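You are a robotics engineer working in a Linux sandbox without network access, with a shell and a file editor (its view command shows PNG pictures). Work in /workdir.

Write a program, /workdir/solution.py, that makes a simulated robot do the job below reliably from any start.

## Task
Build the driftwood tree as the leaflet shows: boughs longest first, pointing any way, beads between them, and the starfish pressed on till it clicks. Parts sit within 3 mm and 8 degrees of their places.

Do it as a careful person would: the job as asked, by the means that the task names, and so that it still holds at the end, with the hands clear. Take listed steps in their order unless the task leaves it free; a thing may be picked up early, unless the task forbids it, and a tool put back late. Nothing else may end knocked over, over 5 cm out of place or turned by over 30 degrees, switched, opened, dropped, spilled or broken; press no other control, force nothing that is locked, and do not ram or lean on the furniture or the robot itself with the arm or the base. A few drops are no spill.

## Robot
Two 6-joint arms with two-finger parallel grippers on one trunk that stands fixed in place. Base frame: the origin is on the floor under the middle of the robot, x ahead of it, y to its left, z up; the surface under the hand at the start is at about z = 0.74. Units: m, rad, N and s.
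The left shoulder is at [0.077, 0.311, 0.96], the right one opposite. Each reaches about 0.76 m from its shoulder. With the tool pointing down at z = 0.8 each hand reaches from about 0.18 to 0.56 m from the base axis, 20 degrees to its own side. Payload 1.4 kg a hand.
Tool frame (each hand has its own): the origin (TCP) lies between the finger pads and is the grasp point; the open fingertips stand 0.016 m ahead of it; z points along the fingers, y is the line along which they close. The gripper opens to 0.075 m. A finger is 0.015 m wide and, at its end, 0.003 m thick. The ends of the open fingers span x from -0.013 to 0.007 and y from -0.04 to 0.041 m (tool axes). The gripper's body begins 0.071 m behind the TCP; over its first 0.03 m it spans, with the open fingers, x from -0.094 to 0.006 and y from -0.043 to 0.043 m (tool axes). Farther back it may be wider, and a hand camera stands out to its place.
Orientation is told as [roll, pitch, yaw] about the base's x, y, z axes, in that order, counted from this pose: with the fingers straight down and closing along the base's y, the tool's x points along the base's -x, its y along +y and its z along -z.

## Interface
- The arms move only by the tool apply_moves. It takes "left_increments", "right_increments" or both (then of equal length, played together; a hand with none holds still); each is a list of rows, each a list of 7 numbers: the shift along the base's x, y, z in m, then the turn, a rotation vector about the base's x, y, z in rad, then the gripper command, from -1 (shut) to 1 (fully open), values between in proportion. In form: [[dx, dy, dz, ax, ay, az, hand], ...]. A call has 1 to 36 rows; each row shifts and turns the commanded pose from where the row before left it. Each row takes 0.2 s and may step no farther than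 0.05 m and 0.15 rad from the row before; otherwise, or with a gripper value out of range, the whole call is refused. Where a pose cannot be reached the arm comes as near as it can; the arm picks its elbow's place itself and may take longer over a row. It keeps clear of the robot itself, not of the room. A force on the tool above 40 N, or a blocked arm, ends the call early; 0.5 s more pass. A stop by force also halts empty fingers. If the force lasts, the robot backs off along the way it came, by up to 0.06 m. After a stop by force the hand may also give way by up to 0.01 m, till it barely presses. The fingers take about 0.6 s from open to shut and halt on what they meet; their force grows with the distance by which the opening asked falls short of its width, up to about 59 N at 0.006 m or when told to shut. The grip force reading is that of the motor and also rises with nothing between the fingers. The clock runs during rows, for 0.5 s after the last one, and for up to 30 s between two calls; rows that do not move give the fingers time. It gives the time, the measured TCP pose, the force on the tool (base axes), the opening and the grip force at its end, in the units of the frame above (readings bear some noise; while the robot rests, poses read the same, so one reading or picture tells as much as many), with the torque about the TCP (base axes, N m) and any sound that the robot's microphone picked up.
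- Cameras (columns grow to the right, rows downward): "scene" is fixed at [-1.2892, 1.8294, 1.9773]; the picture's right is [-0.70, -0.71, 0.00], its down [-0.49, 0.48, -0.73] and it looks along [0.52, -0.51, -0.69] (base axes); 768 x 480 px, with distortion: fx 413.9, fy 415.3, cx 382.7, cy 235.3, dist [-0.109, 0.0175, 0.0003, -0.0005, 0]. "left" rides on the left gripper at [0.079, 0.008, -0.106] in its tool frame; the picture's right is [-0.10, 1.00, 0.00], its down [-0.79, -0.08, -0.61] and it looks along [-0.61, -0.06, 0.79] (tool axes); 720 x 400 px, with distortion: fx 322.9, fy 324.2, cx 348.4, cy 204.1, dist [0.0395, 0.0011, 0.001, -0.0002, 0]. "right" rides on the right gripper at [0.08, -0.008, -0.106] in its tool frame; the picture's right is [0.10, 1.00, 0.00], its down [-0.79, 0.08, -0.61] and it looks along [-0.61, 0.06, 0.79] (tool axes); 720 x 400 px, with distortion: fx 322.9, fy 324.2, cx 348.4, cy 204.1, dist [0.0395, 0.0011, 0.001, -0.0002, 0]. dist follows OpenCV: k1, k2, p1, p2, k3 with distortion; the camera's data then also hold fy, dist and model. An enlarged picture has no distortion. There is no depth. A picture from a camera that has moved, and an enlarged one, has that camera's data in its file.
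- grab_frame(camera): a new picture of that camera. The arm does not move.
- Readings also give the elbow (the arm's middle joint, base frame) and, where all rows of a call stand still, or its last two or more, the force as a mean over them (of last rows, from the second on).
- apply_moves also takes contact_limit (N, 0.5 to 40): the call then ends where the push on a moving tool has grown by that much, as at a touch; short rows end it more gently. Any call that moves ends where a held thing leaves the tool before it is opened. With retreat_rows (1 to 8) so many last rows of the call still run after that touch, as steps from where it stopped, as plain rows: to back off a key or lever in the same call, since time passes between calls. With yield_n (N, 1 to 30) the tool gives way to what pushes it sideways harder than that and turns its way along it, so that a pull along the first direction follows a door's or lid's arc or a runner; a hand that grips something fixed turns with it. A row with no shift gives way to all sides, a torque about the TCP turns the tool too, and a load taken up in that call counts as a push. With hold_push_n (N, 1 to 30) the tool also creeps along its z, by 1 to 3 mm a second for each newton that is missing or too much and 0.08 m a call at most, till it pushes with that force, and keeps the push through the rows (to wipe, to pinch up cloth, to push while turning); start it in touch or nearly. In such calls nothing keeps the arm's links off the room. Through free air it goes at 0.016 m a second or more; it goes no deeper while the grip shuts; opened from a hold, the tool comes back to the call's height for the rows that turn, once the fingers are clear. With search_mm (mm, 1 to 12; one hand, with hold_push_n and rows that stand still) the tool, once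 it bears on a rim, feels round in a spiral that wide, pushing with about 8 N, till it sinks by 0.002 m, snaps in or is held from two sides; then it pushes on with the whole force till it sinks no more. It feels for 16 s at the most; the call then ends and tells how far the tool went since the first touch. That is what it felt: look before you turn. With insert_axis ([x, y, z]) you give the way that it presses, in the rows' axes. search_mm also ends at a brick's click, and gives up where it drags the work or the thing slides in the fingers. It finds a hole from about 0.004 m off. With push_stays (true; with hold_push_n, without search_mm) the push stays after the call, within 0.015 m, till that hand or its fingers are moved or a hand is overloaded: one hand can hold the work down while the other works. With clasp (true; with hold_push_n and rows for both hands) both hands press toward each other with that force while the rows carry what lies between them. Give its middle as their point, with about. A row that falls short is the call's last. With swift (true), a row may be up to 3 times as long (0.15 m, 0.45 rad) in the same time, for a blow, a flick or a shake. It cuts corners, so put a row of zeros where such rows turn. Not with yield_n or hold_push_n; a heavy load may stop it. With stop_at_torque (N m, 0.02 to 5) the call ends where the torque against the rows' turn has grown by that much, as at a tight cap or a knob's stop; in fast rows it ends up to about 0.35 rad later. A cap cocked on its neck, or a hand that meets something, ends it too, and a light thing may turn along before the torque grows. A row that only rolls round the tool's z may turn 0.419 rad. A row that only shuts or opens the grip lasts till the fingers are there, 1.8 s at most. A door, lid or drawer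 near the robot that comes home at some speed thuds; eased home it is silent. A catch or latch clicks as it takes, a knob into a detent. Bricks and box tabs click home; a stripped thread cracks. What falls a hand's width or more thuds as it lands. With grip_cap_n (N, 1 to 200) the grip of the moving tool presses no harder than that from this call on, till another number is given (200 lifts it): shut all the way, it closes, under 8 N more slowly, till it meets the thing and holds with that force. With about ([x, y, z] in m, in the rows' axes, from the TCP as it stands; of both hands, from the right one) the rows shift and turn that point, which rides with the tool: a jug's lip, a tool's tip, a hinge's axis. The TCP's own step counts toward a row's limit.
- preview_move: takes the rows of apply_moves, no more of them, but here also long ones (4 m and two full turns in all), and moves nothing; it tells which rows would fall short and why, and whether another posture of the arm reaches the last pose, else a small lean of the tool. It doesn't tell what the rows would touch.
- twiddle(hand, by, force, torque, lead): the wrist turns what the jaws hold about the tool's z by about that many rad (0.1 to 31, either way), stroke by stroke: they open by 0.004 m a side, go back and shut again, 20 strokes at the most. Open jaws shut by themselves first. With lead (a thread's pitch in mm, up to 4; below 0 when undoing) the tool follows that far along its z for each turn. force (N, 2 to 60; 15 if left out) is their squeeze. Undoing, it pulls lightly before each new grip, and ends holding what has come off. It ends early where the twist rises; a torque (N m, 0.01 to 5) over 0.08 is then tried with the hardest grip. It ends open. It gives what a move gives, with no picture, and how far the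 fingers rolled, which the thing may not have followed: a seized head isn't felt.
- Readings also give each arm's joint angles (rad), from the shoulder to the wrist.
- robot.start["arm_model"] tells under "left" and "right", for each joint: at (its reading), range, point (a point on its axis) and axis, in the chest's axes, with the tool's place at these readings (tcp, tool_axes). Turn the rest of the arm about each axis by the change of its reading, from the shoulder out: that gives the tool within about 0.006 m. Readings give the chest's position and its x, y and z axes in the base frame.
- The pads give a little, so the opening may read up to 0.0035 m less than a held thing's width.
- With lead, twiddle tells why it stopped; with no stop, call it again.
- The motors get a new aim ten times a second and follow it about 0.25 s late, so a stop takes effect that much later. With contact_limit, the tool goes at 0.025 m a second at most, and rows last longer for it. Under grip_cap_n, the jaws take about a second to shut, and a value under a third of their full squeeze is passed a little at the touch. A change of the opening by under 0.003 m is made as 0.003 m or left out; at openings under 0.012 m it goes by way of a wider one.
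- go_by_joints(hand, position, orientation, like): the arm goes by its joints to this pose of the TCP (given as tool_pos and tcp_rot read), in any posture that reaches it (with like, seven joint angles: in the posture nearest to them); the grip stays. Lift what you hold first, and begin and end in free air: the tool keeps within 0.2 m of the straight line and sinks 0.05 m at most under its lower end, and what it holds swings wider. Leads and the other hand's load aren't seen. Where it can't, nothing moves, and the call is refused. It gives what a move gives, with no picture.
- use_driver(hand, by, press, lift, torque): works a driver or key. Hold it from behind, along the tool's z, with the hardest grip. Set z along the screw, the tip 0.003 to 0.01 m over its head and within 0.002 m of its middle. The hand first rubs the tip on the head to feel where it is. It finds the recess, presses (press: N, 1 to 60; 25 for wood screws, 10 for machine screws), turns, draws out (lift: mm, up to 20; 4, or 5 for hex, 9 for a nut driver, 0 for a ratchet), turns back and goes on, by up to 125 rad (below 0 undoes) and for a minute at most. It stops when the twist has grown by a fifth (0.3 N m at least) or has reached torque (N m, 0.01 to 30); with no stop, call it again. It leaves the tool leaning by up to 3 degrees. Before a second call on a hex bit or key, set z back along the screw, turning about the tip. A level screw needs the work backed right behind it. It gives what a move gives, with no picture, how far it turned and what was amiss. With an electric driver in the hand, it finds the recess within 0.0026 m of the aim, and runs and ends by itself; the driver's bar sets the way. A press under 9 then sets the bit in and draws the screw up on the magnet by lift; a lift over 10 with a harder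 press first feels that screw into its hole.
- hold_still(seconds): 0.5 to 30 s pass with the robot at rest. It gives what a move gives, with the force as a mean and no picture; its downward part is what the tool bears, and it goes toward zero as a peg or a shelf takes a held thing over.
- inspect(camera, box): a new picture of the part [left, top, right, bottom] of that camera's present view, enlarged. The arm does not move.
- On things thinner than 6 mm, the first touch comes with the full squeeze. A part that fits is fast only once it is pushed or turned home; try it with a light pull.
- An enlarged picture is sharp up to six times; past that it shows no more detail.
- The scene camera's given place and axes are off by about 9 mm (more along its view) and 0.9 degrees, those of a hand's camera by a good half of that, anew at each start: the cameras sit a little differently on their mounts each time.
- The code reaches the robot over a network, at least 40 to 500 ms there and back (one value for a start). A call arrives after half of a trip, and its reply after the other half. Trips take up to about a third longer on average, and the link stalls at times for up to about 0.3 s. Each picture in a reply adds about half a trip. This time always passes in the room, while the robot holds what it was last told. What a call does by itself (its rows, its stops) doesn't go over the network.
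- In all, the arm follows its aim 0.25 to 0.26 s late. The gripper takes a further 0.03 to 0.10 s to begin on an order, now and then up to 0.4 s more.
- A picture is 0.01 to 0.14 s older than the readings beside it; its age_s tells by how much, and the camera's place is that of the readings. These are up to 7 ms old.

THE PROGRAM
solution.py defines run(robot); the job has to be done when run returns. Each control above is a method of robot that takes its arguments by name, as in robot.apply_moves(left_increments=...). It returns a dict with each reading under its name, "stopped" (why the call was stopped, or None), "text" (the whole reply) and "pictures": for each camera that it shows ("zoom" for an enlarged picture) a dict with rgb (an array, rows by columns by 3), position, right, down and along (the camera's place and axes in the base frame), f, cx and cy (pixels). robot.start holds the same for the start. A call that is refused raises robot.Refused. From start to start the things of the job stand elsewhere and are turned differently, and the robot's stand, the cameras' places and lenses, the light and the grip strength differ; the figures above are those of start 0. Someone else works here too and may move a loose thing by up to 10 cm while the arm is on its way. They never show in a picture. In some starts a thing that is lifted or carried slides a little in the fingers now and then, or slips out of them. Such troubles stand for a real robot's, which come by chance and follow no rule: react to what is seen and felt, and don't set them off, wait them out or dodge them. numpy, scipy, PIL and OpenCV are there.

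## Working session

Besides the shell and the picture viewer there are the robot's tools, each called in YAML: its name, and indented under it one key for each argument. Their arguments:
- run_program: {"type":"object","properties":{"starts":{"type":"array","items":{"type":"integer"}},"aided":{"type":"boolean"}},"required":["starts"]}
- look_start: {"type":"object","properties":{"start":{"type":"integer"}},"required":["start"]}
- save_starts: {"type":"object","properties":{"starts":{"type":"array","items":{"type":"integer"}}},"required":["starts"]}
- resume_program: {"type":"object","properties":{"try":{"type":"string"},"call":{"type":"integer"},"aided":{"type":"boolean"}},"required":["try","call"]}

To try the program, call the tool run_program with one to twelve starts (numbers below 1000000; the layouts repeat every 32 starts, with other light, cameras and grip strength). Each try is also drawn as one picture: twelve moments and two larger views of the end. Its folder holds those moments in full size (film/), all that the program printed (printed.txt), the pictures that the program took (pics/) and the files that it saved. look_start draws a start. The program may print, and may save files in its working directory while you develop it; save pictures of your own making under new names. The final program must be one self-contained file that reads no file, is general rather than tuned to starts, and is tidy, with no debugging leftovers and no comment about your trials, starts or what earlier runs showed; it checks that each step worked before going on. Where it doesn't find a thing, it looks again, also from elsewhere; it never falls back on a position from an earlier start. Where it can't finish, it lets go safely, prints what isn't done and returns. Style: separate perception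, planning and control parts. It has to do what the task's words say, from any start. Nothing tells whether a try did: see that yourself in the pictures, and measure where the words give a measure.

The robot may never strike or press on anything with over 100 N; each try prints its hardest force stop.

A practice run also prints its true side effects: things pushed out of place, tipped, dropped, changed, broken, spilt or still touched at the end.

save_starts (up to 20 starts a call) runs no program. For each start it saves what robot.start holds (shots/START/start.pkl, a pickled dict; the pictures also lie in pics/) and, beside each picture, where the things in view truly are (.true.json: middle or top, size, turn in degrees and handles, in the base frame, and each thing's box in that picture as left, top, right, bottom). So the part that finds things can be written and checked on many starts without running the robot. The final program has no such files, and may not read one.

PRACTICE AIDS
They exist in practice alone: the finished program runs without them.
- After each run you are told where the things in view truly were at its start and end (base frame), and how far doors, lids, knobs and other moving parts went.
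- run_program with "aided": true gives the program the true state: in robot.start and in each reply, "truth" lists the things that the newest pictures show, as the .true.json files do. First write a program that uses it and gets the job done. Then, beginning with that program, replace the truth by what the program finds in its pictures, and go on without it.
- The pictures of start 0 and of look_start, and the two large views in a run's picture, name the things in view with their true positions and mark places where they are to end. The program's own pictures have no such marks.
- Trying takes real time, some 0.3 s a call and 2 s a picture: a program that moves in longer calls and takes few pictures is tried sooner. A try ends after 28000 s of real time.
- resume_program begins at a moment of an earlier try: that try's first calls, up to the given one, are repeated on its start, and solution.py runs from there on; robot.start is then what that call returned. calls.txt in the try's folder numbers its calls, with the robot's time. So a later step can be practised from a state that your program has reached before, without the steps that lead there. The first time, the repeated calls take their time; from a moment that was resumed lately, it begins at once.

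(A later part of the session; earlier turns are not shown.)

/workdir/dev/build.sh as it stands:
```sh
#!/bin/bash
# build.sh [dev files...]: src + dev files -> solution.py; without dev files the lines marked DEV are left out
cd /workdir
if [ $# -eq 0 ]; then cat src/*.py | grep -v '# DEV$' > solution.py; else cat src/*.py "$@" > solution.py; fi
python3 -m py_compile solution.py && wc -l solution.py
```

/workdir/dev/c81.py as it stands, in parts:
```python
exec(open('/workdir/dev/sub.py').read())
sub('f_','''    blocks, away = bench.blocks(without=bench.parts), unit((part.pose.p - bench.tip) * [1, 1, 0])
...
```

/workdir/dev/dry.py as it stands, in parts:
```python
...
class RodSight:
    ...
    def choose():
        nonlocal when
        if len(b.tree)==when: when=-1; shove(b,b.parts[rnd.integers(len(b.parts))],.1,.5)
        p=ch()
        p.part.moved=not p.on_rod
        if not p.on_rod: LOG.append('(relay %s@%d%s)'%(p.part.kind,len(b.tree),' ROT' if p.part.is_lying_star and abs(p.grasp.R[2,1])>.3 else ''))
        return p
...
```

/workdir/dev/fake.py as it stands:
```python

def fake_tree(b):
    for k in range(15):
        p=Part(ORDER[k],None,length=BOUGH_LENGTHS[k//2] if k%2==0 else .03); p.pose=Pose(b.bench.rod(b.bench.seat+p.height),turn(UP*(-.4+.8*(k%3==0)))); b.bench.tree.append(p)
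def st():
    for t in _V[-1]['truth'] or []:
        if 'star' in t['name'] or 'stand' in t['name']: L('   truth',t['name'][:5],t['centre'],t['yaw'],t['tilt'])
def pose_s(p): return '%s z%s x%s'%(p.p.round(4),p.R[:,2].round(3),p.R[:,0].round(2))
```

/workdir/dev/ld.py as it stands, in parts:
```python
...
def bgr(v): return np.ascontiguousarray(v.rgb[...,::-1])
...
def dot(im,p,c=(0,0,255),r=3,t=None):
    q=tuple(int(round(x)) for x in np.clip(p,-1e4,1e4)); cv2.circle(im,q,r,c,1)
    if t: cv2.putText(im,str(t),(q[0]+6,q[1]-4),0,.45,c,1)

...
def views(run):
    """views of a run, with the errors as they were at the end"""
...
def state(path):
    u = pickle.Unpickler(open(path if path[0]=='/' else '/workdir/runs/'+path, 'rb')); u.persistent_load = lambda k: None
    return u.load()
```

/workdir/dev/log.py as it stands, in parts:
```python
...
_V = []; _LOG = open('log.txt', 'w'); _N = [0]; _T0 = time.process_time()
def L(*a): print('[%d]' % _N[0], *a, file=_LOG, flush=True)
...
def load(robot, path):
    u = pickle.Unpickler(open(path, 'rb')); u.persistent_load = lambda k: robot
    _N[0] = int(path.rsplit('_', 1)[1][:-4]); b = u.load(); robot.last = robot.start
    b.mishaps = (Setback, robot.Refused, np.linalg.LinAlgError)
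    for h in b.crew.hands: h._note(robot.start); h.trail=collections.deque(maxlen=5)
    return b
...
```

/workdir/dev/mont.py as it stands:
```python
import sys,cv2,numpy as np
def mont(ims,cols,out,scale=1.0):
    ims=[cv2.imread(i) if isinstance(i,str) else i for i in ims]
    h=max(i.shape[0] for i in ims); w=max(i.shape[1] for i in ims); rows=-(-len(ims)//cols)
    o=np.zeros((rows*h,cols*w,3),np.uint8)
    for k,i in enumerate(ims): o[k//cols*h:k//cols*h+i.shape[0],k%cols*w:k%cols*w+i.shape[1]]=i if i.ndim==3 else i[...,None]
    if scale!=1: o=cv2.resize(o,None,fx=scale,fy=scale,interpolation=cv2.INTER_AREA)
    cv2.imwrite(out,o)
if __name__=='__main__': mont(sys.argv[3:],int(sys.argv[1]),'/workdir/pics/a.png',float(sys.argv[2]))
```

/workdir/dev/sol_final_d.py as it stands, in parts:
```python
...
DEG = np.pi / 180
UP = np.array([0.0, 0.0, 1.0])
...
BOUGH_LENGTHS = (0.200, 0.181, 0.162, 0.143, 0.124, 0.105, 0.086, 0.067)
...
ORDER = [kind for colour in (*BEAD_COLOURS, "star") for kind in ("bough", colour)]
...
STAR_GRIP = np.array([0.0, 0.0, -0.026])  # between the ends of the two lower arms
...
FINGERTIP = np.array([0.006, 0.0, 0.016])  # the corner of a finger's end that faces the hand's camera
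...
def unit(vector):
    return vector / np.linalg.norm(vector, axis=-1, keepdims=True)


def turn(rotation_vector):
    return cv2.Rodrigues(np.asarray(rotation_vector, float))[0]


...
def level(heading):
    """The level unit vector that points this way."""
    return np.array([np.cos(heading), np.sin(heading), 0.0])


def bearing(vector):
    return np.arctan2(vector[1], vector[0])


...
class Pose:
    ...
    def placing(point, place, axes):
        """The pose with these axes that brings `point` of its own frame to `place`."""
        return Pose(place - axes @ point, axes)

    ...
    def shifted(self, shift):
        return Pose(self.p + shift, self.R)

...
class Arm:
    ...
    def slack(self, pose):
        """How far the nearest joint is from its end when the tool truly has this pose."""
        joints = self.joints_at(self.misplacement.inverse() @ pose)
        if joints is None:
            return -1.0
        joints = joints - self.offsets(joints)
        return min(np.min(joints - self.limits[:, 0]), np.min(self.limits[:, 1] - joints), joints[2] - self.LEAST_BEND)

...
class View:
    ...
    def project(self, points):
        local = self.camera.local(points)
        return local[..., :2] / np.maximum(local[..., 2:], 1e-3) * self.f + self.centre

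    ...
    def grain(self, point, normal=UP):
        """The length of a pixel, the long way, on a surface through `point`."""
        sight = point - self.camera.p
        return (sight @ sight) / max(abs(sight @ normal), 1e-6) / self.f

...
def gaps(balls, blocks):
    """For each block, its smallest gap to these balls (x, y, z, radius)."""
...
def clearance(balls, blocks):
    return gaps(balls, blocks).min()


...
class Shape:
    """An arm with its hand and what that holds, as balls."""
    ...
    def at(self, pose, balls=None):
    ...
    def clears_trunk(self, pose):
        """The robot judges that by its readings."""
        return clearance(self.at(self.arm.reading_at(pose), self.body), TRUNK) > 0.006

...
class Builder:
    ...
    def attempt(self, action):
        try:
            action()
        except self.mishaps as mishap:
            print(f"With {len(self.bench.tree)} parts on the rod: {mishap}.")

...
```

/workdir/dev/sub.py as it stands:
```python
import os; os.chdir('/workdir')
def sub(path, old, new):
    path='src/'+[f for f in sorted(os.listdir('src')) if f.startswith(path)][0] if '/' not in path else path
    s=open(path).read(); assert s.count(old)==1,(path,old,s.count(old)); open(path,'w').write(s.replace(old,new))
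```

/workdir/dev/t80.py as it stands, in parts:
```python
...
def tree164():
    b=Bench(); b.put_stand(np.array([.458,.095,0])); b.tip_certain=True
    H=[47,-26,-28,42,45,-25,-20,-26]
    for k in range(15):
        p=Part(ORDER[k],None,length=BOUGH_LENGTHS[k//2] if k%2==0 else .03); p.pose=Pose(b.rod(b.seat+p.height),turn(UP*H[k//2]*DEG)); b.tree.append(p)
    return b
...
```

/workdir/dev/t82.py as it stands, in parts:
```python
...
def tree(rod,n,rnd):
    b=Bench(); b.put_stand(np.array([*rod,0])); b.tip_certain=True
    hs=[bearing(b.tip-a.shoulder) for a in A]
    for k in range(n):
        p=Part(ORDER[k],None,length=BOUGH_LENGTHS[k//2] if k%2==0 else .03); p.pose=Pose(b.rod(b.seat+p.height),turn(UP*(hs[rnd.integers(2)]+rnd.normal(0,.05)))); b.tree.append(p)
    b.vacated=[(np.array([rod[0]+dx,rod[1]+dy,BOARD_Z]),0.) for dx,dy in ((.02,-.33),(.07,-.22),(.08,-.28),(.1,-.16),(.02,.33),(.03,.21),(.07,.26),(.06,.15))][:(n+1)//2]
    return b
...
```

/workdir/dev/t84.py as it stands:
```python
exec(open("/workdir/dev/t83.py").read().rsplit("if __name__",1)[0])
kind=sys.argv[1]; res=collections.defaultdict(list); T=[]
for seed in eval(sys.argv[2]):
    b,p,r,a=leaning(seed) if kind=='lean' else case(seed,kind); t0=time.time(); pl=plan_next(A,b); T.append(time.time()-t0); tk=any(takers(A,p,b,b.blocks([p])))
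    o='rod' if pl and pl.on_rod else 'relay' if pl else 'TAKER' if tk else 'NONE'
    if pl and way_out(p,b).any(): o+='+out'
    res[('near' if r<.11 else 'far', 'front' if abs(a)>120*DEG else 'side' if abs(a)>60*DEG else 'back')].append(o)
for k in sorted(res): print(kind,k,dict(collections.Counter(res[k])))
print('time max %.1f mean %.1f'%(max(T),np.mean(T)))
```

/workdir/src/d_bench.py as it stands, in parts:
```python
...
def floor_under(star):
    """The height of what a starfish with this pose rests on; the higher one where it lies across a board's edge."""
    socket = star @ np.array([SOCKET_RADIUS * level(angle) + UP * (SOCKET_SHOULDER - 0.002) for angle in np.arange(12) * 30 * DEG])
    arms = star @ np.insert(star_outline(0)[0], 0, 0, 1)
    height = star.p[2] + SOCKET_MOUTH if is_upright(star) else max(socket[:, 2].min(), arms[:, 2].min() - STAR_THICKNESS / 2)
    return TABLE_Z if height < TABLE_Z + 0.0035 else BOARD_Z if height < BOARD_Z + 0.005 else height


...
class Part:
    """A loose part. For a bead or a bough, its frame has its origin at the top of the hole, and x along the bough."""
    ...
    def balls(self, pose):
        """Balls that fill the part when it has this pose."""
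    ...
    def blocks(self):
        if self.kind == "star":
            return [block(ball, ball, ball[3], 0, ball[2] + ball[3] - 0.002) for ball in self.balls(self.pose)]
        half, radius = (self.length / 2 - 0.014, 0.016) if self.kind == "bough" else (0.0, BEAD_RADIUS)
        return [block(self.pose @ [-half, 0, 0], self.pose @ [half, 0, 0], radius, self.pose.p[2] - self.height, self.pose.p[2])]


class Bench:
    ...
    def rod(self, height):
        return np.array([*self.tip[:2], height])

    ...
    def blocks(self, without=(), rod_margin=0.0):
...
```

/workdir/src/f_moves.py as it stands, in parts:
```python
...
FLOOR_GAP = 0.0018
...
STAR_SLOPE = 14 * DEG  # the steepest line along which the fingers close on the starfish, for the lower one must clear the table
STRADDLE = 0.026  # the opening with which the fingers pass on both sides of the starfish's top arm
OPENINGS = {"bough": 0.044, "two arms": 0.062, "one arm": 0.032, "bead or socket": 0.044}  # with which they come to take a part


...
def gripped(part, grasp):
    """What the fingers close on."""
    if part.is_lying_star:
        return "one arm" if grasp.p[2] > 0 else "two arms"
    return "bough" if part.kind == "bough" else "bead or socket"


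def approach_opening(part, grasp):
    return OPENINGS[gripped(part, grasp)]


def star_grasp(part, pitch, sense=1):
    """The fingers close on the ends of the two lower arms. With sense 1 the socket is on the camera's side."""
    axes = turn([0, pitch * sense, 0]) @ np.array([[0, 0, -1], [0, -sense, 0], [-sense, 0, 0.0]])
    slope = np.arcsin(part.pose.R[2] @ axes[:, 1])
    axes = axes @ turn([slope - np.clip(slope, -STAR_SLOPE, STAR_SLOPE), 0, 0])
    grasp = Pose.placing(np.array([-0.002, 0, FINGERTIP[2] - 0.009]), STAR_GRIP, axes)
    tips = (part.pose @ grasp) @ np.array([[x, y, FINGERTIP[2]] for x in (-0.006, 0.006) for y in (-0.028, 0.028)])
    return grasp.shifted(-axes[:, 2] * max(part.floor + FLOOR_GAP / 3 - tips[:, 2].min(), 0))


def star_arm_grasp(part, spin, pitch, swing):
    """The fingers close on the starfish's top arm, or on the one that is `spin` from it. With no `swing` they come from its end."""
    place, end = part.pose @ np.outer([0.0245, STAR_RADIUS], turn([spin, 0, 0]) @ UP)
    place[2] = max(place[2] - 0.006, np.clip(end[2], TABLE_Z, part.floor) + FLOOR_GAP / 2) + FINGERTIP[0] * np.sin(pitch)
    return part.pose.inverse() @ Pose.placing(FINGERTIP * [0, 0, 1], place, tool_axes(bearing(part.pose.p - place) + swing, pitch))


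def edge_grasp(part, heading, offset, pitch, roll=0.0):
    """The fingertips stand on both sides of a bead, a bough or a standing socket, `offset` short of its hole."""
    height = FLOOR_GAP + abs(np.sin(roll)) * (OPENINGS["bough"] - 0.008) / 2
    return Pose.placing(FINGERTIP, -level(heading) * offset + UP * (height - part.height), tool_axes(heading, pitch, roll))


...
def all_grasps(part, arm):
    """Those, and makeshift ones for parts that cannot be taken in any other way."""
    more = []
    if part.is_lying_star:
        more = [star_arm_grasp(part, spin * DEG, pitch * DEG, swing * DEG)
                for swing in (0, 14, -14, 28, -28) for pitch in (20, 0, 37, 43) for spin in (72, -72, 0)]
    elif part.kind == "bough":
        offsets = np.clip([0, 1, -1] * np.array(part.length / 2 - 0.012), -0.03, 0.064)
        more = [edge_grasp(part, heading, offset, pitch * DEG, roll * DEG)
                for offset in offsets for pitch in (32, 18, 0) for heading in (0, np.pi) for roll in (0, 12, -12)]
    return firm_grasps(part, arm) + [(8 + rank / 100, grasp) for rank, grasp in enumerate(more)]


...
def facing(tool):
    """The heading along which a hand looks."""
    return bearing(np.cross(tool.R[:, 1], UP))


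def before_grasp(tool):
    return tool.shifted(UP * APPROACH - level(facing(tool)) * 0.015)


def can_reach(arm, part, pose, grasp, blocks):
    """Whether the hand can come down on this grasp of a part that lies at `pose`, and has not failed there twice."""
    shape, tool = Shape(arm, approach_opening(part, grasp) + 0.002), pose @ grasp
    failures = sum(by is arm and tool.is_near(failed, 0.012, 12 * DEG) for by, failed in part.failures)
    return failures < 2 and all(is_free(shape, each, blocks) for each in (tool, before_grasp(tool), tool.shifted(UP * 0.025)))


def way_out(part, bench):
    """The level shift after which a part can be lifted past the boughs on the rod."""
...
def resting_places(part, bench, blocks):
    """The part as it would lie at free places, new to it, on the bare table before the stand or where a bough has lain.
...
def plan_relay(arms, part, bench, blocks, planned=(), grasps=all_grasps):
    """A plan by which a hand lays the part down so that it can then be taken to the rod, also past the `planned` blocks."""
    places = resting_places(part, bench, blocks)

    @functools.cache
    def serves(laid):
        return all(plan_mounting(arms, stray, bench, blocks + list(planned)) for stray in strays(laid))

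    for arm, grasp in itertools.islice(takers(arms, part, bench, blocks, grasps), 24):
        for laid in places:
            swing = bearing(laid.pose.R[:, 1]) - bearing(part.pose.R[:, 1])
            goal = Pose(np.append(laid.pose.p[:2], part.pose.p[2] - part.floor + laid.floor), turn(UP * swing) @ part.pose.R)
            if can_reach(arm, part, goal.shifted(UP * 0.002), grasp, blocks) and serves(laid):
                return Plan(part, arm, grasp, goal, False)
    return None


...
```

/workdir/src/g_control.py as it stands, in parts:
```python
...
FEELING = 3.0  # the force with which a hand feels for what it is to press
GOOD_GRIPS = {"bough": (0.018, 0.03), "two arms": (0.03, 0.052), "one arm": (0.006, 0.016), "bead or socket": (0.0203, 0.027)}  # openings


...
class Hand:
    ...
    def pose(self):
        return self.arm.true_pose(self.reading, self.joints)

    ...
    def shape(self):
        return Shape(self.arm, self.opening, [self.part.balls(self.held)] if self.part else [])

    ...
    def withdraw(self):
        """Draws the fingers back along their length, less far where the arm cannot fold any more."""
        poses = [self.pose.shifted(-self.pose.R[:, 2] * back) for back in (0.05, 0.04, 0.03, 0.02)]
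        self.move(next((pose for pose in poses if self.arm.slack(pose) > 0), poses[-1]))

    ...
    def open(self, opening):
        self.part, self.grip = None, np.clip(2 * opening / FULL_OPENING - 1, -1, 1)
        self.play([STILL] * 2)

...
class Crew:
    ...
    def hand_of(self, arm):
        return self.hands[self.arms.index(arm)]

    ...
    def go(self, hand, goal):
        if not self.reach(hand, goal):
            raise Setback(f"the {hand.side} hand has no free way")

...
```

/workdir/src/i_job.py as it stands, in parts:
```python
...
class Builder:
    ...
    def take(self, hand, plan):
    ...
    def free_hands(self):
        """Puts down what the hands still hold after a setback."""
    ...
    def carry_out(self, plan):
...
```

```bash
cd /workdir && cat > dev/c82.py <<'EOF'
exec(open('/workdir/dev/sub.py').read())
sub('f_','''    places = resting_places(part, bench, blocks)

''','''    places = resting_places(part, bench, blocks)
    height = part.pose.p[2] - min(part.floor, part.balls(part.pose)[:, 2].min())  # over its lowest end, if it leans on something

''')
sub('f_','part.pose.p[2] - part.floor + laid.floor), turn','laid.floor + height), turn')
EOF
python3 dev/c82.py
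export OMP_NUM_THREADS=1; (python3 dev/t84.py lean "range(160)") > /tmp/a.txt 2>&1 & (W=150 python3 dev/dry.py "range(0,8)") > /tmp/b.txt 2>&1; wait; cat /tmp/a.txt /tmp/b.txt; cat dev/e31.py | head -40
```

```text
lean ('near', 'back') {'relay+out': 5, 'NONE': 44, 'relay': 3, 'TAKER': 1}
lean ('near', 'front') {'relay+out': 39, 'NONE': 7, 'rod': 4, 'rod+out': 7, 'TAKER': 1, 'relay': 3}
lean ('near', 'side') {'relay': 22, 'rod': 8, 'relay+out': 12, 'rod+out': 1, 'NONE': 3}
time max 1.9 mean 0.3
0 OK 34 26s (relay star@15) lean0
1 OK 34 28s (relay star@15) lean0
2 OK 34 26s (relay star@15) lean0
3 OK 34 30s (relay star@15) noview:look_down:<genex lean0
4 OK 34 27s lean0
5 OK 36 27s lean0
6 OK 34 27s lean0
7 OK 34 29s lean2

def dev_run(robot):
    b = load(robot, '/workdir/runs/061_start63/state_66.pkl'); bench = b.bench
    for length, offset, pitch, roll in ((.162,.064,32,12),(.162,.064,32,12),(.162,.064,32,-12),(.181,.064,0,-12),(.181,.064,0,12),(.181,.064,18,-12),(.2,.064,0,0),(.2,.064,18,12),(.124,.05,0,12),(.105,.04,32,12)):
        part = bench.sort_boughs()[length]
        if not part.certain: b.scout.examine(part)
        hand = b.crew.nearest_first(part.pose.p)[0]; grasp = edge_grasp(part, 0, offset, pitch * DEG, roll * DEG)
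        ok = can_reach(hand.arm, part, part.pose, grasp, bench.blocks([part]))
        def T(): return [(t['centre'], t['yaw'], t['tilt']) for t in _V[-1]['truth'] if 'bough' in t['name'] and np.hypot(*(t['centre'] - part.pose.p)[:2]) < .03]
        if not ok: print(length, offset, pitch, roll, 'no reach'); continue
        try:
            b.take(hand, Plan(part, hand.arm, grasp, part.pose, False)); before = T(); hand.look(); w = hand.opening; up = T()
            b.lay_down(hand, part.pose); hand.look(); print(length, offset, pitch, roll, 'w', w, before, up, T())
        except Setback as e:
            print(length, offset, pitch, roll, e); b.free_hands(); hand.look(); print(T())
```

```bash
cd /workdir && cat > dev/e32a.py <<'EOF'

def dev_run(robot):
    b = Builder(robot); b.attempt(b.step)
EOF
dev/build.sh dev/fake.py dev/e32a.py dev/log.py
```

```text
2457 solution.py
```

run_program:
  starts: [164]
  aided: true

```text
start 164: the program ran to its end; ended at 147 s after 66 calls; force stops 0; side effects: none; picture: runs/069_start164/film.png
truly, at the start (base frame, m): driftwood bough middle [0.481, -0.242, 0.755], turned -4.0 degrees; teal glass bead middle [0.443, 0.245, 0.754], turned -117.0 degrees; driftwood bough middle [0.469, 0.421, 0.755], turned -4.0 degrees; teal glass bead middle [0.405, -0.183, 0.754], turned 31.0 degrees; driftwood bough middle [0.492, 0.305, 0.755], turned -1.0 degrees; teal glass bead middle [0.365, 0.36, 0.754], turned -136.0 degrees; driftwood bough middle [0.529, -0.132, 0.755], turned -4.0 degrees; green glass bead middle [0.409, -0.118, 0.754], turned -96.0 degrees; driftwood bough middle [0.532, -0.19, 0.755], turned -8.0 degrees; green glass bead middle [0.371, 0.309, 0.754], turned -92.0 degrees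; driftwood bough middle [0.522, 0.362, 0.755], turned -1.0 degrees; white glass bead middle [0.432, 0.365, 0.754], turned -92.0 degrees; driftwood bough middle [0.562, -0.077, 0.755], turned -4.0 degrees; white glass bead middle [0.393, 0.251, 0.754], turned -92.0 degrees; driftwood bough middle [0.535, 0.245, 0.755], turned -4.0 degrees; starfish topper middle [0.364, -0.046, 0.751], turned 98.0 degrees
truly, at the end (base frame, m): driftwood bough middle [0.481, -0.242, 0.755], turned -4.0 degrees; teal glass bead middle [0.443, 0.245, 0.754], turned -117.0 degrees; driftwood bough middle [0.469, 0.421, 0.755], turned -4.0 degrees; teal glass bead middle [0.405, -0.183, 0.754], turned 31.0 degrees; driftwood bough middle [0.492, 0.305, 0.755], turned -1.0 degrees; teal glass bead middle [0.365, 0.36, 0.754], turned -136.0 degrees; driftwood bough middle [0.529, -0.132, 0.755], turned -4.0 degrees; green glass bead middle [0.409, -0.118, 0.754], turned -96.0 degrees; driftwood bough middle [0.532, -0.19, 0.755], turned -8.0 degrees; green glass bead middle [0.371, 0.309, 0.754], turned -92.0 degrees; driftwood bough middle [0.522, 0.362, 0.755], turned -1.0 degrees; white glass bead middle [0.432, 0.365, 0.754], turned -92.0 degrees; driftwood bough middle [0.562, -0.077, 0.755], turned -4.0 degrees; white glass bead middle [0.393, 0.251, 0.754], turned -92.0 degrees; driftwood bough middle [0.535, 0.245, 0.755], turned -4.0 degrees; starfish topper middle [0.364, -0.046, 0.751], turned 98.0 degrees
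```

```bash
cd /workdir && ls runs/069_start164/*.pkl && cat > dev/e32.py <<'EOF'

def setup164(robot):
    b = load(robot, '/workdir/runs/069_start164/state_66.pkl'); bench = b.bench
    bench.vacated = [(p.pose.p - UP * p.height, bearing(p.pose.R[:, 0])) for p in bench.boughs]; bench.parts = []
    H = [47, -26, -28, 42, 45, -25, -20, -26]
    for k in range(15):
        p = Part(ORDER[k], None, length=BOUGH_LENGTHS[k // 2] if k % 2 == 0 else .03); p.pose = Pose(bench.rod(bench.seat + p.height), turn(UP * H[k // 2] * DEG)); bench.tree.append(p)
    b.last_seen = np.array([.38, .05, .75])
    return b
def TS(): return [(t['centre'], t['yaw'], t['tilt']) for t in _V[-1]['truth'] or [] if 'star' in t['name']]
def recover(b, n=7):
    for t in range(n):
        try:
            b.free_hands(); plan = b.choose()
            print('  [%d]' % _N[0], 'rod' if plan.on_rod else 'relay', gripped(plan.part, plan.grasp), plan.arm.side, pose_s(plan.part.pose), TS()); L('plan', plan.on_rod, pose_s(plan.part.pose), TS())
            if plan.on_rod and not way_out(plan.part, b.bench).any():
                hand = b.crew.hand_of(plan.arm); b.take(hand, plan); return hand, plan
            if plan.on_rod:
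                hand = b.crew.hand_of(plan.arm); b.take(hand, plan); return hand, plan
            b.carry_out(plan)
        except Setback as e:
            print('  [%d]' % _N[0], e); L('SETBACK', e)
            if b.vain_searches: break
    return None, None
def dev_run(robot):
    b = setup164(robot); bench = b.bench; rnd = np.random.default_rng(int(SEED))
    for k in range(DROPS + 1):
        hand, plan = recover(b)
        if hand is None or k == DROPS: break
        tool = Pose.placing(hand.mouth, bench.tip, (plan.goal @ hand.grasp).R)
        for _ in range(50):
            off = level(facing(tool) + np.pi + rnd.uniform(-.7, .7)) * rnd.uniform(.085, .11) + UP * rnd.uniform(-.15, -.08)
            goal = tool.shifted(off)
            if hand.arm.slack(goal) > .05 and clearance(hand.shape.at(goal), bench.blocks()) > .008 and hand.shape.clears_trunk(goal): break
        try: b.crew.go(hand, goal)
        except Setback as e: print('  carry:', e); continue
        print('drop', k, off.round(3)); b.last_seen = hand.pose @ hand.held.p; hand.open(.075); hand.withdraw()
SEED, DROPS = 1, 5
EOF
dev/build.sh dev/fake.py dev/e32.py dev/log.py
```

```text
runs/069_start164/log.pkl
runs/069_start164/state_66.pkl
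2492 solution.py
```

resume_program:
  try: "067_start164"
  call: 515
  aided: true

```text
start 164: the program ran to its end; ended at 1777 s after 154 calls; force stops 0; side effects: none; picture: runs/070_start164/film.png
truly, at the start (base frame, m): driftwood bough middle [0.481, -0.242, 0.755], turned -4.0 degrees; teal glass bead middle [0.443, 0.245, 0.754], turned -117.0 degrees; driftwood bough middle [0.469, 0.421, 0.755], turned -4.0 degrees; teal glass bead middle [0.405, -0.183, 0.754], turned 31.0 degrees; driftwood bough middle [0.492, 0.305, 0.755], turned -1.0 degrees; teal glass bead middle [0.365, 0.36, 0.754], turned -136.0 degrees; driftwood bough middle [0.529, -0.132, 0.755], turned -4.0 degrees; green glass bead middle [0.409, -0.118, 0.754], turned -96.0 degrees; driftwood bough middle [0.532, -0.19, 0.755], turned -8.0 degrees; green glass bead middle [0.371, 0.309, 0.754], turned -92.0 degrees; driftwood bough middle [0.522, 0.362, 0.755], turned -1.0 degrees; white glass bead middle [0.432, 0.365, 0.754], turned -92.0 degrees; driftwood bough middle [0.562, -0.077, 0.755], turned -4.0 degrees; white glass bead middle [0.393, 0.251, 0.754], turned -92.0 degrees; driftwood bough middle [0.535, 0.245, 0.755], turned -4.0 degrees; starfish topper middle [0.364, -0.046, 0.751], turned 98.0 degrees
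truly, at the end (base frame, m): driftwood bough middle [0.458, 0.095, 0.777], turned 47.0 degrees; teal glass bead middle [0.458, 0.094, 0.816], turned -142.0 degrees; driftwood bough middle [0.458, 0.095, 0.803], turned -30.0 degrees; teal glass bead middle [0.459, 0.094, 0.841], turned 59.0 degrees; driftwood bough middle [0.459, 0.095, 0.829], turned -32.0 degrees; teal glass bead middle [0.458, 0.095, 0.79], turned -176.0 degrees; driftwood bough middle [0.458, 0.095, 0.854], turned 38.0 degrees; green glass bead middle [0.459, 0.096, 0.893], turned -76.0 degrees; driftwood bough middle [0.459, 0.096, 0.88], turned 41.0 degrees; green glass bead middle [0.459, 0.095, 0.867], turned -125.0 degrees; driftwood bough middle [0.459, 0.095, 0.906], turned -29.0 degrees; white glass bead middle [0.459, 0.095, 0.945], turned -138.0 degrees; driftwood bough middle [0.459, 0.095, 0.932], turned -24.0 degrees; white glass bead middle [0.459, 0.096, 0.919], turned -114.0 degrees; driftwood bough middle [0.459, 0.095, 0.958], turned -30.0 degrees; starfish topper middle [0.39, 0.118, 0.758], turned 17.0 degrees
  [75] relay one arm left [0.3761 0.0906 0.7545] z[ 0.077 -0.99   0.115] x[-0.61  0.04  0.79] [([0.38, 0.092, 0.754], 10.0, 85)]
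  [86] the fingers have no good grip on the star
  [93] relay one arm left [0.382  0.0994 0.7573] z[ 0.163 -0.968  0.192] x[-0.7   0.02  0.71] [([0.386, 0.101, 0.757], 19.0, 81)]
  [104] the fingers have no good grip on the star
  [111] relay one arm left [0.3853 0.1043 0.7579] z[ 0.118 -0.974  0.192] x[-0.7   0.06  0.71] [([0.39, 0.105, 0.759], 21.0, 78)]
  [122] the star has slipped out of the left hand
  [132] relay one arm left [0.386  0.1048 0.7582] z[ 0.048 -0.97   0.237] x[-0.74  0.12  0.66] [([0.39, 0.107, 0.759], 18.0, 77)]
  [139] the left hand was stopped on its way
  [146] relay one arm left [0.3856 0.1053 0.7582] z[ 0.064 -0.974  0.218] x[-0.73  0.1   0.68] [([0.39, 0.107, 0.759], 18.0, 77)]
  [157] the star has slipped out of the left hand
  [167] relay one arm left [0.3852 0.1104 0.757 ] z[-0.028 -0.98   0.199] x[-0.69  0.16  0.71] [([0.389, 0.112, 0.758], 11.0, 79)]
  [178] the star has slipped out of the left hand
  [212] relay one arm left [0.3855 0.1157 0.7565] z[ 0.074 -0.977  0.198] x[-0.7   0.09  0.71] [([0.39, 0.118, 0.758], 17.0, 79)]
  [220] the left hand was stopped on its way
```

```bash
cd /workdir; grep -n "" runs/070_start164/log.txt | sed -n '/plan False/,$p' | cut -c1-190 | head -75
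```

```text
15:[75] plan False [0.3761 0.0906 0.7545] z[ 0.077 -0.99   0.115] x[-0.61  0.04  0.79] [([0.38, 0.092, 0.754], 10.0, 85)]
16:[76]  mv l 2 _send/open/take/carry_out d [0. 0. 0.] p [0.3235, 0.0708, 0.8601] F [0.0, 0.2, 0.1] w 0.0319 0.0
17:[77]  mv l 14 _send/_travel/reach d [ 14.8 -28.4  17.1] p [0.3384, 0.0405, 0.8776] F [-0.8, -0.7, 0.1] w 0.0319 0.1
18:[78]  pic 4 l look_at/look_down_on/look_before_taking
19:[78]   refit 0.71 miss 0.1
20:[79]  mv l 12 _send/_travel/reach d [ -0.3  14.4 -54.9] p [0.3383, 0.0553, 0.8242] F [0.0, -0.1, 1.0] w 0.0319 0.0
21:[80]  pic 5 l take/carry_out/recover
22:[80]   refit 0.75 miss 1.4
23:[81]  mv l 12 _send/arrive d [ 11.5   5.  -39.4] p [0.3494, 0.0589, 0.7844] F [0.1, -0.3, 0.0] w 0.0319 0.0
24:[82]  mv l 9 _send/arrive d [ -0.2   0.7 -21.8] p [0.3504, 0.0598, 0.7633] F [-0.5, 0.0, 0.3] w 0.0319 0.0
25:[83]  mv l 4 _send/arrive d [-1.2 -0.1 -0. ] p [0.3503, 0.0607, 0.7627] F [0.7, -0.8, 0.6] w 0.0319 0.3
26:[84]  mv l 3 _send/arrive d [-1.1 -1.1  0. ] p [0.3498, 0.0603, 0.7626] F [0.4, 0.3, 0.1] w 0.0319 0.1
27:[85]  mv l 2 _send/close_on/take/carry_out d [0. 0. 0.] p [0.3479, 0.0603, 0.7624] F [-1.1, 1.7, 0.4] w 0.0 27.5 stopped in row 1 (left hand): the held thing left the tool; the commanded 
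28:[86]  mv l 2 _send/open/take/carry_out d [0. 0. 0.] p [0.3483, 0.0605, 0.7627] F [-0.7, 0.0, 0.2] w 0.0319 0.0
29:[86] SETBACK the fingers have no good grip on the star
30:[87]  mv l 14 _send/free_hands d [ 0.4  1.5 60.2] p [0.3471, 0.0636, 0.8193] F [-0.6, -0.6, -0.2] w 0.0319 0.0
31:[88]  mv l 18 _send/_travel/reach d [-20.7  38.2  58.4] p [0.3269, 0.0993, 0.8803] F [1.2, -0.6, -0.7] w 0.0319 0.0
32:[89]  pic 6 l look_at/look_down_on/_place_star
33:[90]  mv l 13 _send/_travel/reach d [  9.4  45.8 -14.1] p [0.3365, 0.1453, 0.8674] F [0.1, 0.4, 0.7] w 0.0319 0.0
34:[91]  pic 7 l look_at/look_down_on/_place_star
35:[92]  mv l 17 _send/_travel/reach d [-10.1 -75.5 -16.4] p [0.3261, 0.0713, 0.8511] F [1.0, -0.4, 0.0] w 0.0319 0.1
36:[93]  pic 8 l look_at/look_down_on/_place_star
37:[93]   hint 0.30 [0.4059 0.0935 0.754 ] False fit 0.63 [0.382  0.0994 0.7573] [ 0.16 -0.97  0.19]
38:[93]   hint 0.25 [0.4019 0.1255 0.781 ] True fit 0.29 [0.4064 0.1271 0.7768] [0. 0. 1.]
39:[93] plan False [0.382  0.0994 0.7573] z[ 0.163 -0.968  0.192] x[-0.7   0.02  0.71] [([0.386, 0.101, 0.757], 19.0, 81)]
40:[94]  mv l 2 _send/open/take/carry_out d [0. 0. 0.] p [0.3261, 0.0713, 0.8511] F [0.4, 0.2, 0.7] w 0.0319 0.1
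41:[95]  mv l 14 _send/_travel/reach d [ 16.2 -17.1  28.9] p [0.3414, 0.0519, 0.8794] F [-0.6, 0.8, 0.9] w 0.0319 0.2
42:[96]  pic 9 l look_at/look_down_on/look_before_taking
43:[96]   refit 0.71 miss 0.3
44:[97]  mv l 12 _send/_travel/reach d [  4.8  11.1 -56.6] p [0.3484, 0.0629, 0.8244] F [0.8, -0.2, 0.6] w 0.0319 0.0
45:[98]  pic 10 l take/carry_out/recover
46:[98]   refit 0.73 miss 0.9
47:[99]  mv l 12 _send/arrive d [ 10.5   5.4 -39.4] p [0.3567, 0.0679, 0.7853] F [0.2, 0.4, 0.6] w 0.0319 0.1
48:[100]  mv l 9 _send/arrive d [  1.4  -0.2 -22.4] p [0.3596, 0.0683, 0.7636] F [0.1, 0.0, 0.9] w 0.0319 0.2
49:[101]  mv l 4 _send/arrive d [-1.5 -0.6 -0. ] p [0.3591, 0.0678, 0.7632] F [-1.1, 0.0, 0.0] w 0.0319 0.0
50:[102]  mv l 3 _send/arrive d [-1.  -0.1 -0. ] p [0.3587, 0.0672, 0.7631] F [-0.4, 0.0, 1.2] w 0.0319 0.1
51:[103]  mv l 2 _send/close_on/take/carry_out d [0. 0. 0.] p [0.3579, 0.0667, 0.7646] F [-0.5, 0.5, 0.4] w 0.0 0.0
52:[104]  mv l 2 _send/open/take/carry_out d [0. 0. 0.] p [0.3576, 0.0663, 0.7637] F [-0.3, 0.0, -0.5] w 0.0319 0.2
53:[104] SETBACK the fingers have no good grip on the star
54:[105]  mv l 14 _send/free_hands d [ 0.4  1.5 60.3] p [0.3563, 0.0709, 0.819] F [0.0, 0.1, 0.0] w 0.0319 0.0
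55:[106]  mv l 18 _send/_travel/reach d [-24.1  39.4  61.4] p [0.3332, 0.1084, 0.8812] F [0.4, -0.9, -0.1] w 0.0319 0.1
56:[107]  pic 11 l look_at/look_down_on/_place_star
57:[108]  mv l 13 _send/_travel/reach d [  7.8  46.  -12.3] p [0.3402, 0.1549, 0.8694] F [-0.1, 0.6, 0.0] w 0.0319 0.0
58:[109]  pic 12 l look_at/look_down_on/_place_star
59:[110]  mv l 17 _send/_travel/reach d [ -7.1 -76.5 -15.7] p [0.3337, 0.0798, 0.8555] F [-0.5, 1.3, -0.3] w 0.0319 0.1
60:[111]  pic 13 l look_at/look_down_on/_place_star
61:[111]   hint 0.33 [0.3821 0.101  0.754 ] False fit 0.63 [0.3853 0.1043 0.7579] [ 0.12 -0.97  0.19]
62:[111] plan False [0.3853 0.1043 0.7579] z[ 0.118 -0.974  0.192] x[-0.7   0.06  0.71] [([0.39, 0.105, 0.759], 21.0, 78)]
63:[112]  mv l 2 _send/open/take/carry_out d [0. 0. 0.] p [0.3338, 0.0796, 0.8555] F [-0.4, 1.4, 0.7] w 0.0319 0.1
64:[113]  mv l 13 _send/_travel/reach d [ 10.3 -18.2  25.1] p [0.3431, 0.0602, 0.88] F [-1.5, 0.3, 0.4] w 0.0319 0.1
65:[114]  pic 14 l look_at/look_down_on/look_before_taking
66:[114]   refit 0.70 miss 0.9
67:[115]  mv l 12 _send/_travel/reach d [  5.2   8.5 -56.6] p [0.3484, 0.0681, 0.8243] F [0.6, 0.6, 0.1] w 0.0319 0.2
68:[116]  pic 15 l take/carry_out/recover
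69:[116]   refit 0.72 miss 0.6
70:[117]  mv l 12 _send/arrive d [ 12.9   5.  -39.2] p [0.3615, 0.0728, 0.7866] F [0.5, 0.4, 0.2] w 0.0319 0.1
71:[118]  mv l 9 _send/arrive d [ -0.8  -0.4 -23.5] p [0.3606, 0.0739, 0.7632] F [-1.5, 0.4, 2.3] w 0.0322 0.0
72:[119]  mv l 3 _send/arrive d [ 0.1 -1.5  0.1] p [0.3607, 0.0739, 0.7631] F [-1.5, 2.0, 3.0] w 0.0319 0.1
73:[120]  mv l 3 _send/arrive d [ 0.  -1.5  0.1] p [0.3604, 0.0735, 0.763] F [-0.9, 1.5, 2.5] w 0.0319 0.1
74:[121]  mv l 2 _send/close_on/take/carry_out d [0. 0. 0.] p [0.3612, 0.0722, 0.7633] F [-2.1, 0.6, 2.7] w 0.0118 15.4
75:[121] way out [-0.0298  0.0032 -0.    ]
76:[122]  mv l 10 _send/take d [-30.3   2.4   9.7] p [0.3505, 0.0716, 0.7639] F [1.5, -0.7, -0.9] w 0.0 15.8 stopped in row 5 (left hand): the held thing left the tool; the commanded pose is
77:[122] SETBACK the star has slipped out of the left hand
78:[123]  mv l 2 _send/open/let_go/free_hands d [0. 0. 0.] p [0.3513, 0.0719, 0.7636] F [0.5, 0.3, 0.1] w 0.0319 0.1
79:[124]  mv l 13 _send/withdraw d [-31.9 -14.7  36.5] p [0.3194, 0.0571, 0.799] F [0.8, -0.5, -0.4] w 0.0319 0.2
80:[125]  mv l 18 _send/_travel/reach d [ -2.4  59.7 127.4] p [0.3158, 0.117, 0.9243] F [0.2, -0.2, 0.1] w 0.0319 0.1
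81:[126]  pic 16 l look_at/search/let_go
82:[126]   hint 0.35 [0.3871 0.1053 0.754 ] False fit 0.68 [0.3782 0.1081 0.7701] [-0.18 -0.8   0.57]
83:[126]   hint 0.30 [0.3711 0.1153 0.781 ] True fit 0.52 [0.3673 0.1196 0.7974] [0. 0. 1.]
84:[127]  mv l 9 _send/_travel/reach d [ 14.9   1.7 -31.4] p [0.3301, 0.1174, 0.8947] F [0.2, 0.5, 0.5] w 0.0319 0.1
85:[128]  pic 17 l look_at/look_down_on/_place_star
86:[129]  mv l 13 _send/_travel/reach d [  8.1  24.7 -34.6] p [0.3391, 0.1425, 0.8613] F [0.9, -0.6, 0.3] w 0.0319 0.1
87:[130]  pic 18 l look_at/look_down_on/_place_star
88:[131]  mv l 16 _send/_travel/reach d [ -7.3 -55.7   4.9] p [0.3329, 0.0871, 0.8679] F [-0.2, -0.7, -0.5] w 0.0319 0.1
89:[132]  pic 19 l look_at/look_down_on/_place_star
```

```bash
cd /workdir && cat > /tmp/v.py <<'EOF'
exec(open('/workdir/dev/ld.py').read())
V=views('070_start164')
for v in V: print(v.n,v.call,v.side[0],v.who[1:3],end=' | ')
ims=[bgr(v) for v in V if 'take' in v.who[:2] or 'take' in v.who[:1]][:6]
mont(ims,3,'/workdir/pics/a.png',.6)
EOF
python3 /tmp/v.py
```

```text
0 69 l ['search', 'choose'] | 1 71 l ['look_down_on', '_place_star'] | 2 73 l ['look_down_on', '_place_star'] | 3 75 l ['look_down_on', '_place_star'] | 4 78 l ['look_down_on', 'look_before_taking'] | 5 80 l ['carry_out', 'recover'] | 6 89 l ['look_down_on', '_place_star'] | 7 91 l ['look_down_on', '_place_star'] | 8 93 l ['look_down_on', '_place_star'] | 9 96 l ['look_down_on', 'look_before_taking'] | 10 98 l ['carry_out', 'recover'] | 11 107 l ['look_down_on', '_place_star'] | 12 109 l ['look_down_on', '_place_star'] | 13 111 l ['look_down_on', '_place_star'] | 14 114 l ['look_down_on', 'look_before_taking'] | 15 116 l ['carry_out', 'recover'] | 16 126 l ['search', 'let_go'] | 17 128 l ['look_down_on', '_place_star'] |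 18 130 l ['look_down_on', '_place_star'] | 19 132 l ['look_down_on', '_place_star'] | 20 135 l ['look_down_on', 'look_before_taking'] | 21 137 l ['carry_out', 'recover'] | 22 142 l ['look_down_on', '_place_star'] | 23 144 l ['look_down_on', '_place_star'] | 24 146 l ['look_down_on', '_place_star'] | 25 149 l ['look_down_on', 'look_before_taking'] | 26 151 l ['carry_out', 'recover'] | 27 161 l ['search', 'let_go'] | 28 163 l ['look_down_on', '_place_star'] | 29 165 l ['look_down_on', '_place_star'] | 30 167 l ['look_down_on', '_place_star'] | 31 170 l ['look_down_on', 'look_before_taking'] | 32 172 l ['carry_out', 'recover'] | 33 188 l ['search', 'let_go'] | 34 190 l ['search', 'let_go'] | 35 192 l ['look_down_on', '_place_star'] | 36 194 l ['look_down_on', '_place_star'] | 37 196 l ['look_down_on', '_place_star'] | 38 199 r ['look_down_on', '_place_star'] | 39 201 r ['look_down_on', '_place_star'] | 40 203 r ['look_down_on', '_place_star'] | 41 205 r ['search', 'let_go'] | 42 208 l ['look_down_on', '_place_star'] | 43 210 l ['look_down_on', '_place_star'] | 44 212 l ['look_down_on', '_place_star'] | 45 215 l ['look_down_on', 'look_before_taking'] | 46 217 l ['carry_out', 'recover'] | 
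```

View /workdir/pics/a.png

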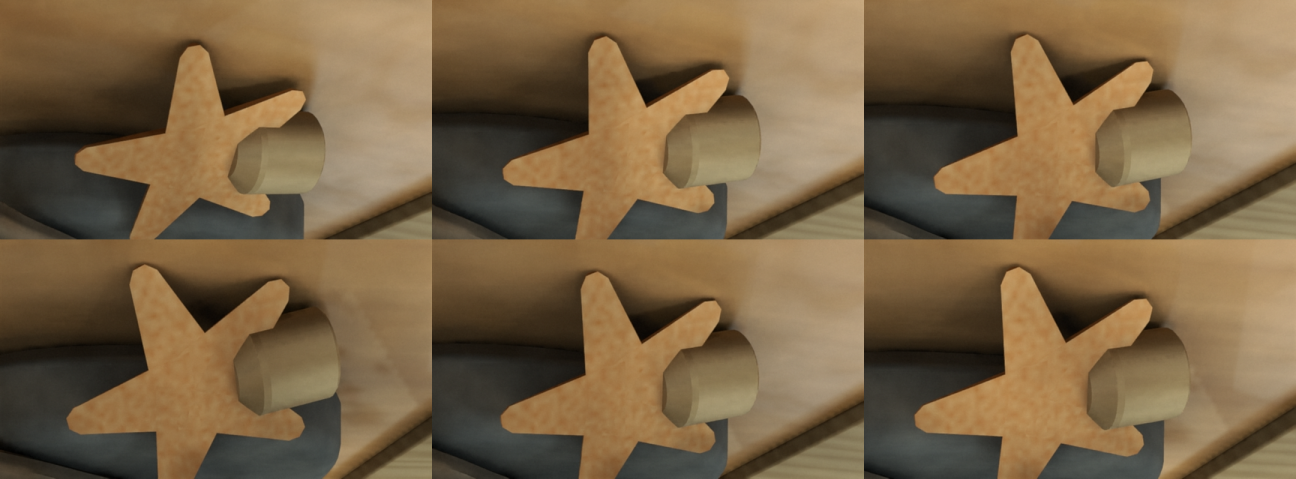

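```bash
cd /workdir; grep -n "STONE_RADIUS" src/*.py; python3 - <<'EOF'
import json,glob
for f in glob.glob('/workdir/shots/1*/pics/000_right.true.json')[:6]+glob.glob('/workdir/shots/164/pics/000_scene.true.json'):
    d=json.load(open(f)); T=d if isinstance(d,list) else d.get('things',d)
    print([ {k:v for k,v in t.items() if k!='box'} for t in T if 'stand' in t['name'] or 'stone' in t['name']])
EOF
cat > dev/c83.py <<'EOF'
exec(open('/workdir/dev/sub.py').read())
sub('f_','''OPENINGS = {"bough": 0.044, "two arms": 0.062, "one arm": 0.032, "bead or socket": 0.044}  # with which they come to take a part
''','''OPENINGS = {"bough": 0.044, "bead or socket": 0.044, "star across": 0.062, "star lengthwise": 0.074}  # with which they come to take
''')
sub('f_','''        return "one arm" if grasp.p[2] > 0 else "two arms"
''','''        return "star lengthwise" if abs(grasp.R[2, 1]) > 0.8 else "star across"
''')
s=open('/workdir/src/f_moves.py').read()
i=s.index('def star_grasp('); j=s.index('def edge_grasp(')
s=s[:i]+'''def star_grasp(part, pitch, sense=1, spin=0.0, grip=STAR_GRIP):
    """The fingers close on the ends of the two lower arms, or on both sides of `grip` along a line that is `spin` from that one.
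    With sense 1 the socket is on the camera's side."""
    axes = turn([spin, 0, 0]) @ turn([0, pitch * sense, 0]) @ np.array([[0, 0, -1], [0, -sense, 0], [-sense, 0, 0.0]])
    slope = np.arcsin(part.pose.R[2] @ axes[:, 1])
    axes = axes @ turn([slope - np.clip(slope, -STAR_SLOPE, STAR_SLOPE), 0, 0])
    grasp = Pose.placing(np.array([-0.002, 0, FINGERTIP[2] - 0.009]), turn([spin, 0, 0]) @ grip, axes)
    tips = (part.pose @ grasp) @ np.array([[x, y, FINGERTIP[2]] for x in (-0.006, 0.006) for y in (-0.028, 0.028)])
    return grasp.shifted(-axes[:, 2] * max(part.floor + FLOOR_GAP / 3 - tips[:, 2].min(), 0))


'''+s[j:]
open('/workdir/src/f_moves.py','w').write(s)
sub('f_','''        more = [star_arm_grasp(part, spin * DEG, pitch * DEG, swing * DEG)
                for swing in (0, 14, -14, 28, -28) for pitch in (20, 0, 37, 43) for spin in (72, -72, 0)]
''','''        more = [star_grasp(part, pitch * DEG, sense, spin * DEG, np.array([0, aside, 0.009]))
                for pitch in (0, 12, -12, 24, 36, 48) for sense in (1, -1) for spin, aside in STAR_NOTCHES]
''')
sub('f_','''STRADDLE = 0.026''','''STAR_NOTCHES = ((36, 0), (-36, 0), (108, -0.01), (-108, 0.01), (180, 0))  # lines through two of them, or through one and the socket
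STRADDLE = 0.026''')
sub('g_','''GOOD_GRIPS = {"bough": (0.018, 0.03), "two arms": (0.03, 0.052), "one arm": (0.006, 0.016), "bead or socket": (0.0203, 0.027)}  # openings
''','''GOOD_GRIPS = {"bough": (0.018, 0.03), "bead or socket": (0.0203, 0.027), "star across": (0.03, 0.052), "star lengthwise": (0.04, 0.066)}
''')
EOF
cp -r src dev/src_armpinch; python3 dev/c83.py
cat > dev/t85.py <<'EOF'
exec(open("/workdir/dev/t83.py").read().rsplit("if __name__",1)[0])
b=tree164()
for p,z,x in (([0.3761,0.0906,0.7545],[0.077,-0.99,0.115],[-0.61,0.04,0.79]),([0.3853,0.1043,0.7579],[0.118,-0.974,0.192],[-0.7,0.06,0.71])):
  z=unit(np.array(z)); y=unit(np.cross(z,x)); s=Pose(np.array(p),np.column_stack([np.cross(y,z),y,z]))
  star=Part('star',s,floor_under(s)); b.parts=[star]; bl=b.blocks([star]); print('floor',star.floor)
  for arm in A:
    for k,(c,g) in enumerate(all_grasps(star,arm)):
        sh=Shape(arm,approach_opening(star,g)+.002); t=star.pose@g
        r=[(arm.slack(x)/DEG,clearance(sh.at(x,sh.body),bl)*1e3,clearance(sh.at(x,sh.fingers),bl)*1e3) for x in (t,before_grasp(t),t.shifted(UP*.025))]
        m=np.min(r,0)
        if m[0]>0 and m[1]>-5 and m[2]>-12: print(arm.side,k,gripped(star,g),'hd %.0f pitch %.0f'%(facing(t)/DEG,np.arccos(-t.R[2,2])/DEG),m.round(0),np.argmin(gaps(sh.at(t,sh.body),bl)),np.argmin(gaps(sh.at(t,sh.fingers),bl)), 'depth %.1f'%(-(g@(FINGERTIP*[0,0,1]))[0]*1e3),can_reach(arm,star,star.pose,g,bl))
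EOF
python3 dev/t85.py
```

```text
src/a_base.py:31:STONE_RADIUS = 0.074
src/d_bench.py:130:                 block(self.tip, self.tip, STONE_RADIUS, 0, STONE_Z),
[]
[]
[]
[]
[]
[]
[]
floor 0.74
left 15 star lengthwise hd 21 pitch 36 [39. -3. -7.] 18 4 depth 6.2 False
left 20 star lengthwise hd -159 pitch 36 [  4.  13. -10.] 18 4 depth 8.3 False
left 21 star lengthwise hd -10 pitch 38 [39. 13. -5.] 14 10 depth 4.1 False
left 23 star across hd -48 pitch 42 [ 34.   6. -11.] 18 4 depth 7.5 False
left 25 star lengthwise hd 22 pitch 47 [34. 16. -8.] 3 4 depth 6.2 False
left 29 star across hd 65 pitch 30 [  5.  -1. -11.] 14 4 depth 1.9 False
left 31 star lengthwise hd -10 pitch 50 [27.  4. -1.] 3 3 depth 4.5 False
left 40 star lengthwise hd -158 pitch 47 [ 7.  0. -9.] 3 4 depth 8.1 False
right 15 star lengthwise hd 21 pitch 36 [42. -3. -7.] 18 4 depth 6.2 False
right 16 star lengthwise hd 170 pitch 38 [10. 17. -4.] 18 3 depth 6.5 False
right 21 star lengthwise hd -10 pitch 38 [49. 13. -5.] 14 10 depth 4.1 False
right 23 star across hd -48 pitch 42 [  2.   6. -11.] 18 4 depth 7.5 False
right 25 star lengthwise hd 22 pitch 47 [50. 20. -8.] 3 4 depth 6.2 False
right 29 star across hd 65 pitch 30 [ 62.  -1. -11.] 14 4 depth 1.9 False
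right 31 star lengthwise hd -10 pitch 50 [41.  2. -1.] 3 3 depth 4.5 False
right 49 star across hd 69 pitch 40 [ 62.  11. -11.] 14 4 depth 1.1 False
right 59 star across hd 72 pitch 50 [ 50.  19. -10.] 3 4 depth 0.7 False
floor 0.74
left 9 star across hd 89 pitch 34 [ 17.  27. -10.] 12 4 depth 1.6 False
left 12 star across hd -101 pitch 52 [ 24.  19. -12.] 3 10 depth 0.5 False
left 20 star lengthwise hd -153 pitch 40 [ 9. 19. -9.] 3 4 depth 8.9 False
left 21 star lengthwise hd -6 pitch 45 [32. 16.  3.] 3 4 depth 7.5 True
left 25 star lengthwise hd 28 pitch 51 [34.  9. -9.] 3 4 depth 8.1 False
left 30 star lengthwise hd -155 pitch 30 [  4.  10. -10.] 18 4 depth 9.1 False
left 37 star across hd 94 pitch 26 [  4.   1. -12.] 12 10 depth 5.8 False
left 41 star lengthwise hd -6 pitch 33 [43. -2.  2.] 14 4 depth 7.0 False
right 16 star lengthwise hd 174 pitch 45 [ 5.  6. -0.] 3 4 depth 9.0 True
right 21 star lengthwise hd -6 pitch 45 [47. 16.  3.] 3 4 depth 7.5 True
right 25 star lengthwise hd 28 pitch 51 [52. 14. -9.] 3 4 depth 8.1 False
right 41 star lengthwise hd -6 pitch 33 [37. -2.  2.] 14 4 depth 7.0 False
right 49 star across hd 77 pitch 38 [ 70.  -4. -11.] 14 4 depth 3.7 False
right 59 star across hd 82 pitch 47 [ 58.  -2. -10.] 14 4 depth 2.7 False
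right 69 star across hd 86 pitch 56 [47.  6. -9.] 14 4 depth 2.0 False
```

```bash
cd /workdir && cat > /tmp/v.py <<'EOF'
exec(open('/workdir/dev/ld.py').read())
b=state('069_start164/state_66.pkl'); V=views('069_start164'); ims=[]
for v in V:
    px=v.project(b.bench.rod(.755)); h,w=v.rgb.shape[:2]
    if not(40<px[0]<w-40 and 40<px[1]<h-40): continue
    im=bgr(v); s=3 if v.grain(b.bench.rod(.755))>.0008 else 1.5; im=cv2.resize(im,None,fx=s,fy=s,interpolation=cv2.INTER_CUBIC)
    for r,z,c in ((.074,.74,(0,0,255)),(.068,.75,(0,255,0)),(.058,.77,(255,0,0))):
        for a in np.arange(0,360,10)*DEG: dot(im,v.project(b.bench.rod(z)+level(a)*r)*s,c,1)
    c=(px*s).astype(int); im=np.pad(im,((250,250),(250,250),(0,0))); ims.append(im[c[1]+80:c[1]+420,c[0]+30:c[0]+470])
mont(ims[:9],3,'/workdir/pics/a.png',.9)
EOF
python3 /tmp/v.py
```

```text
(no output)
```

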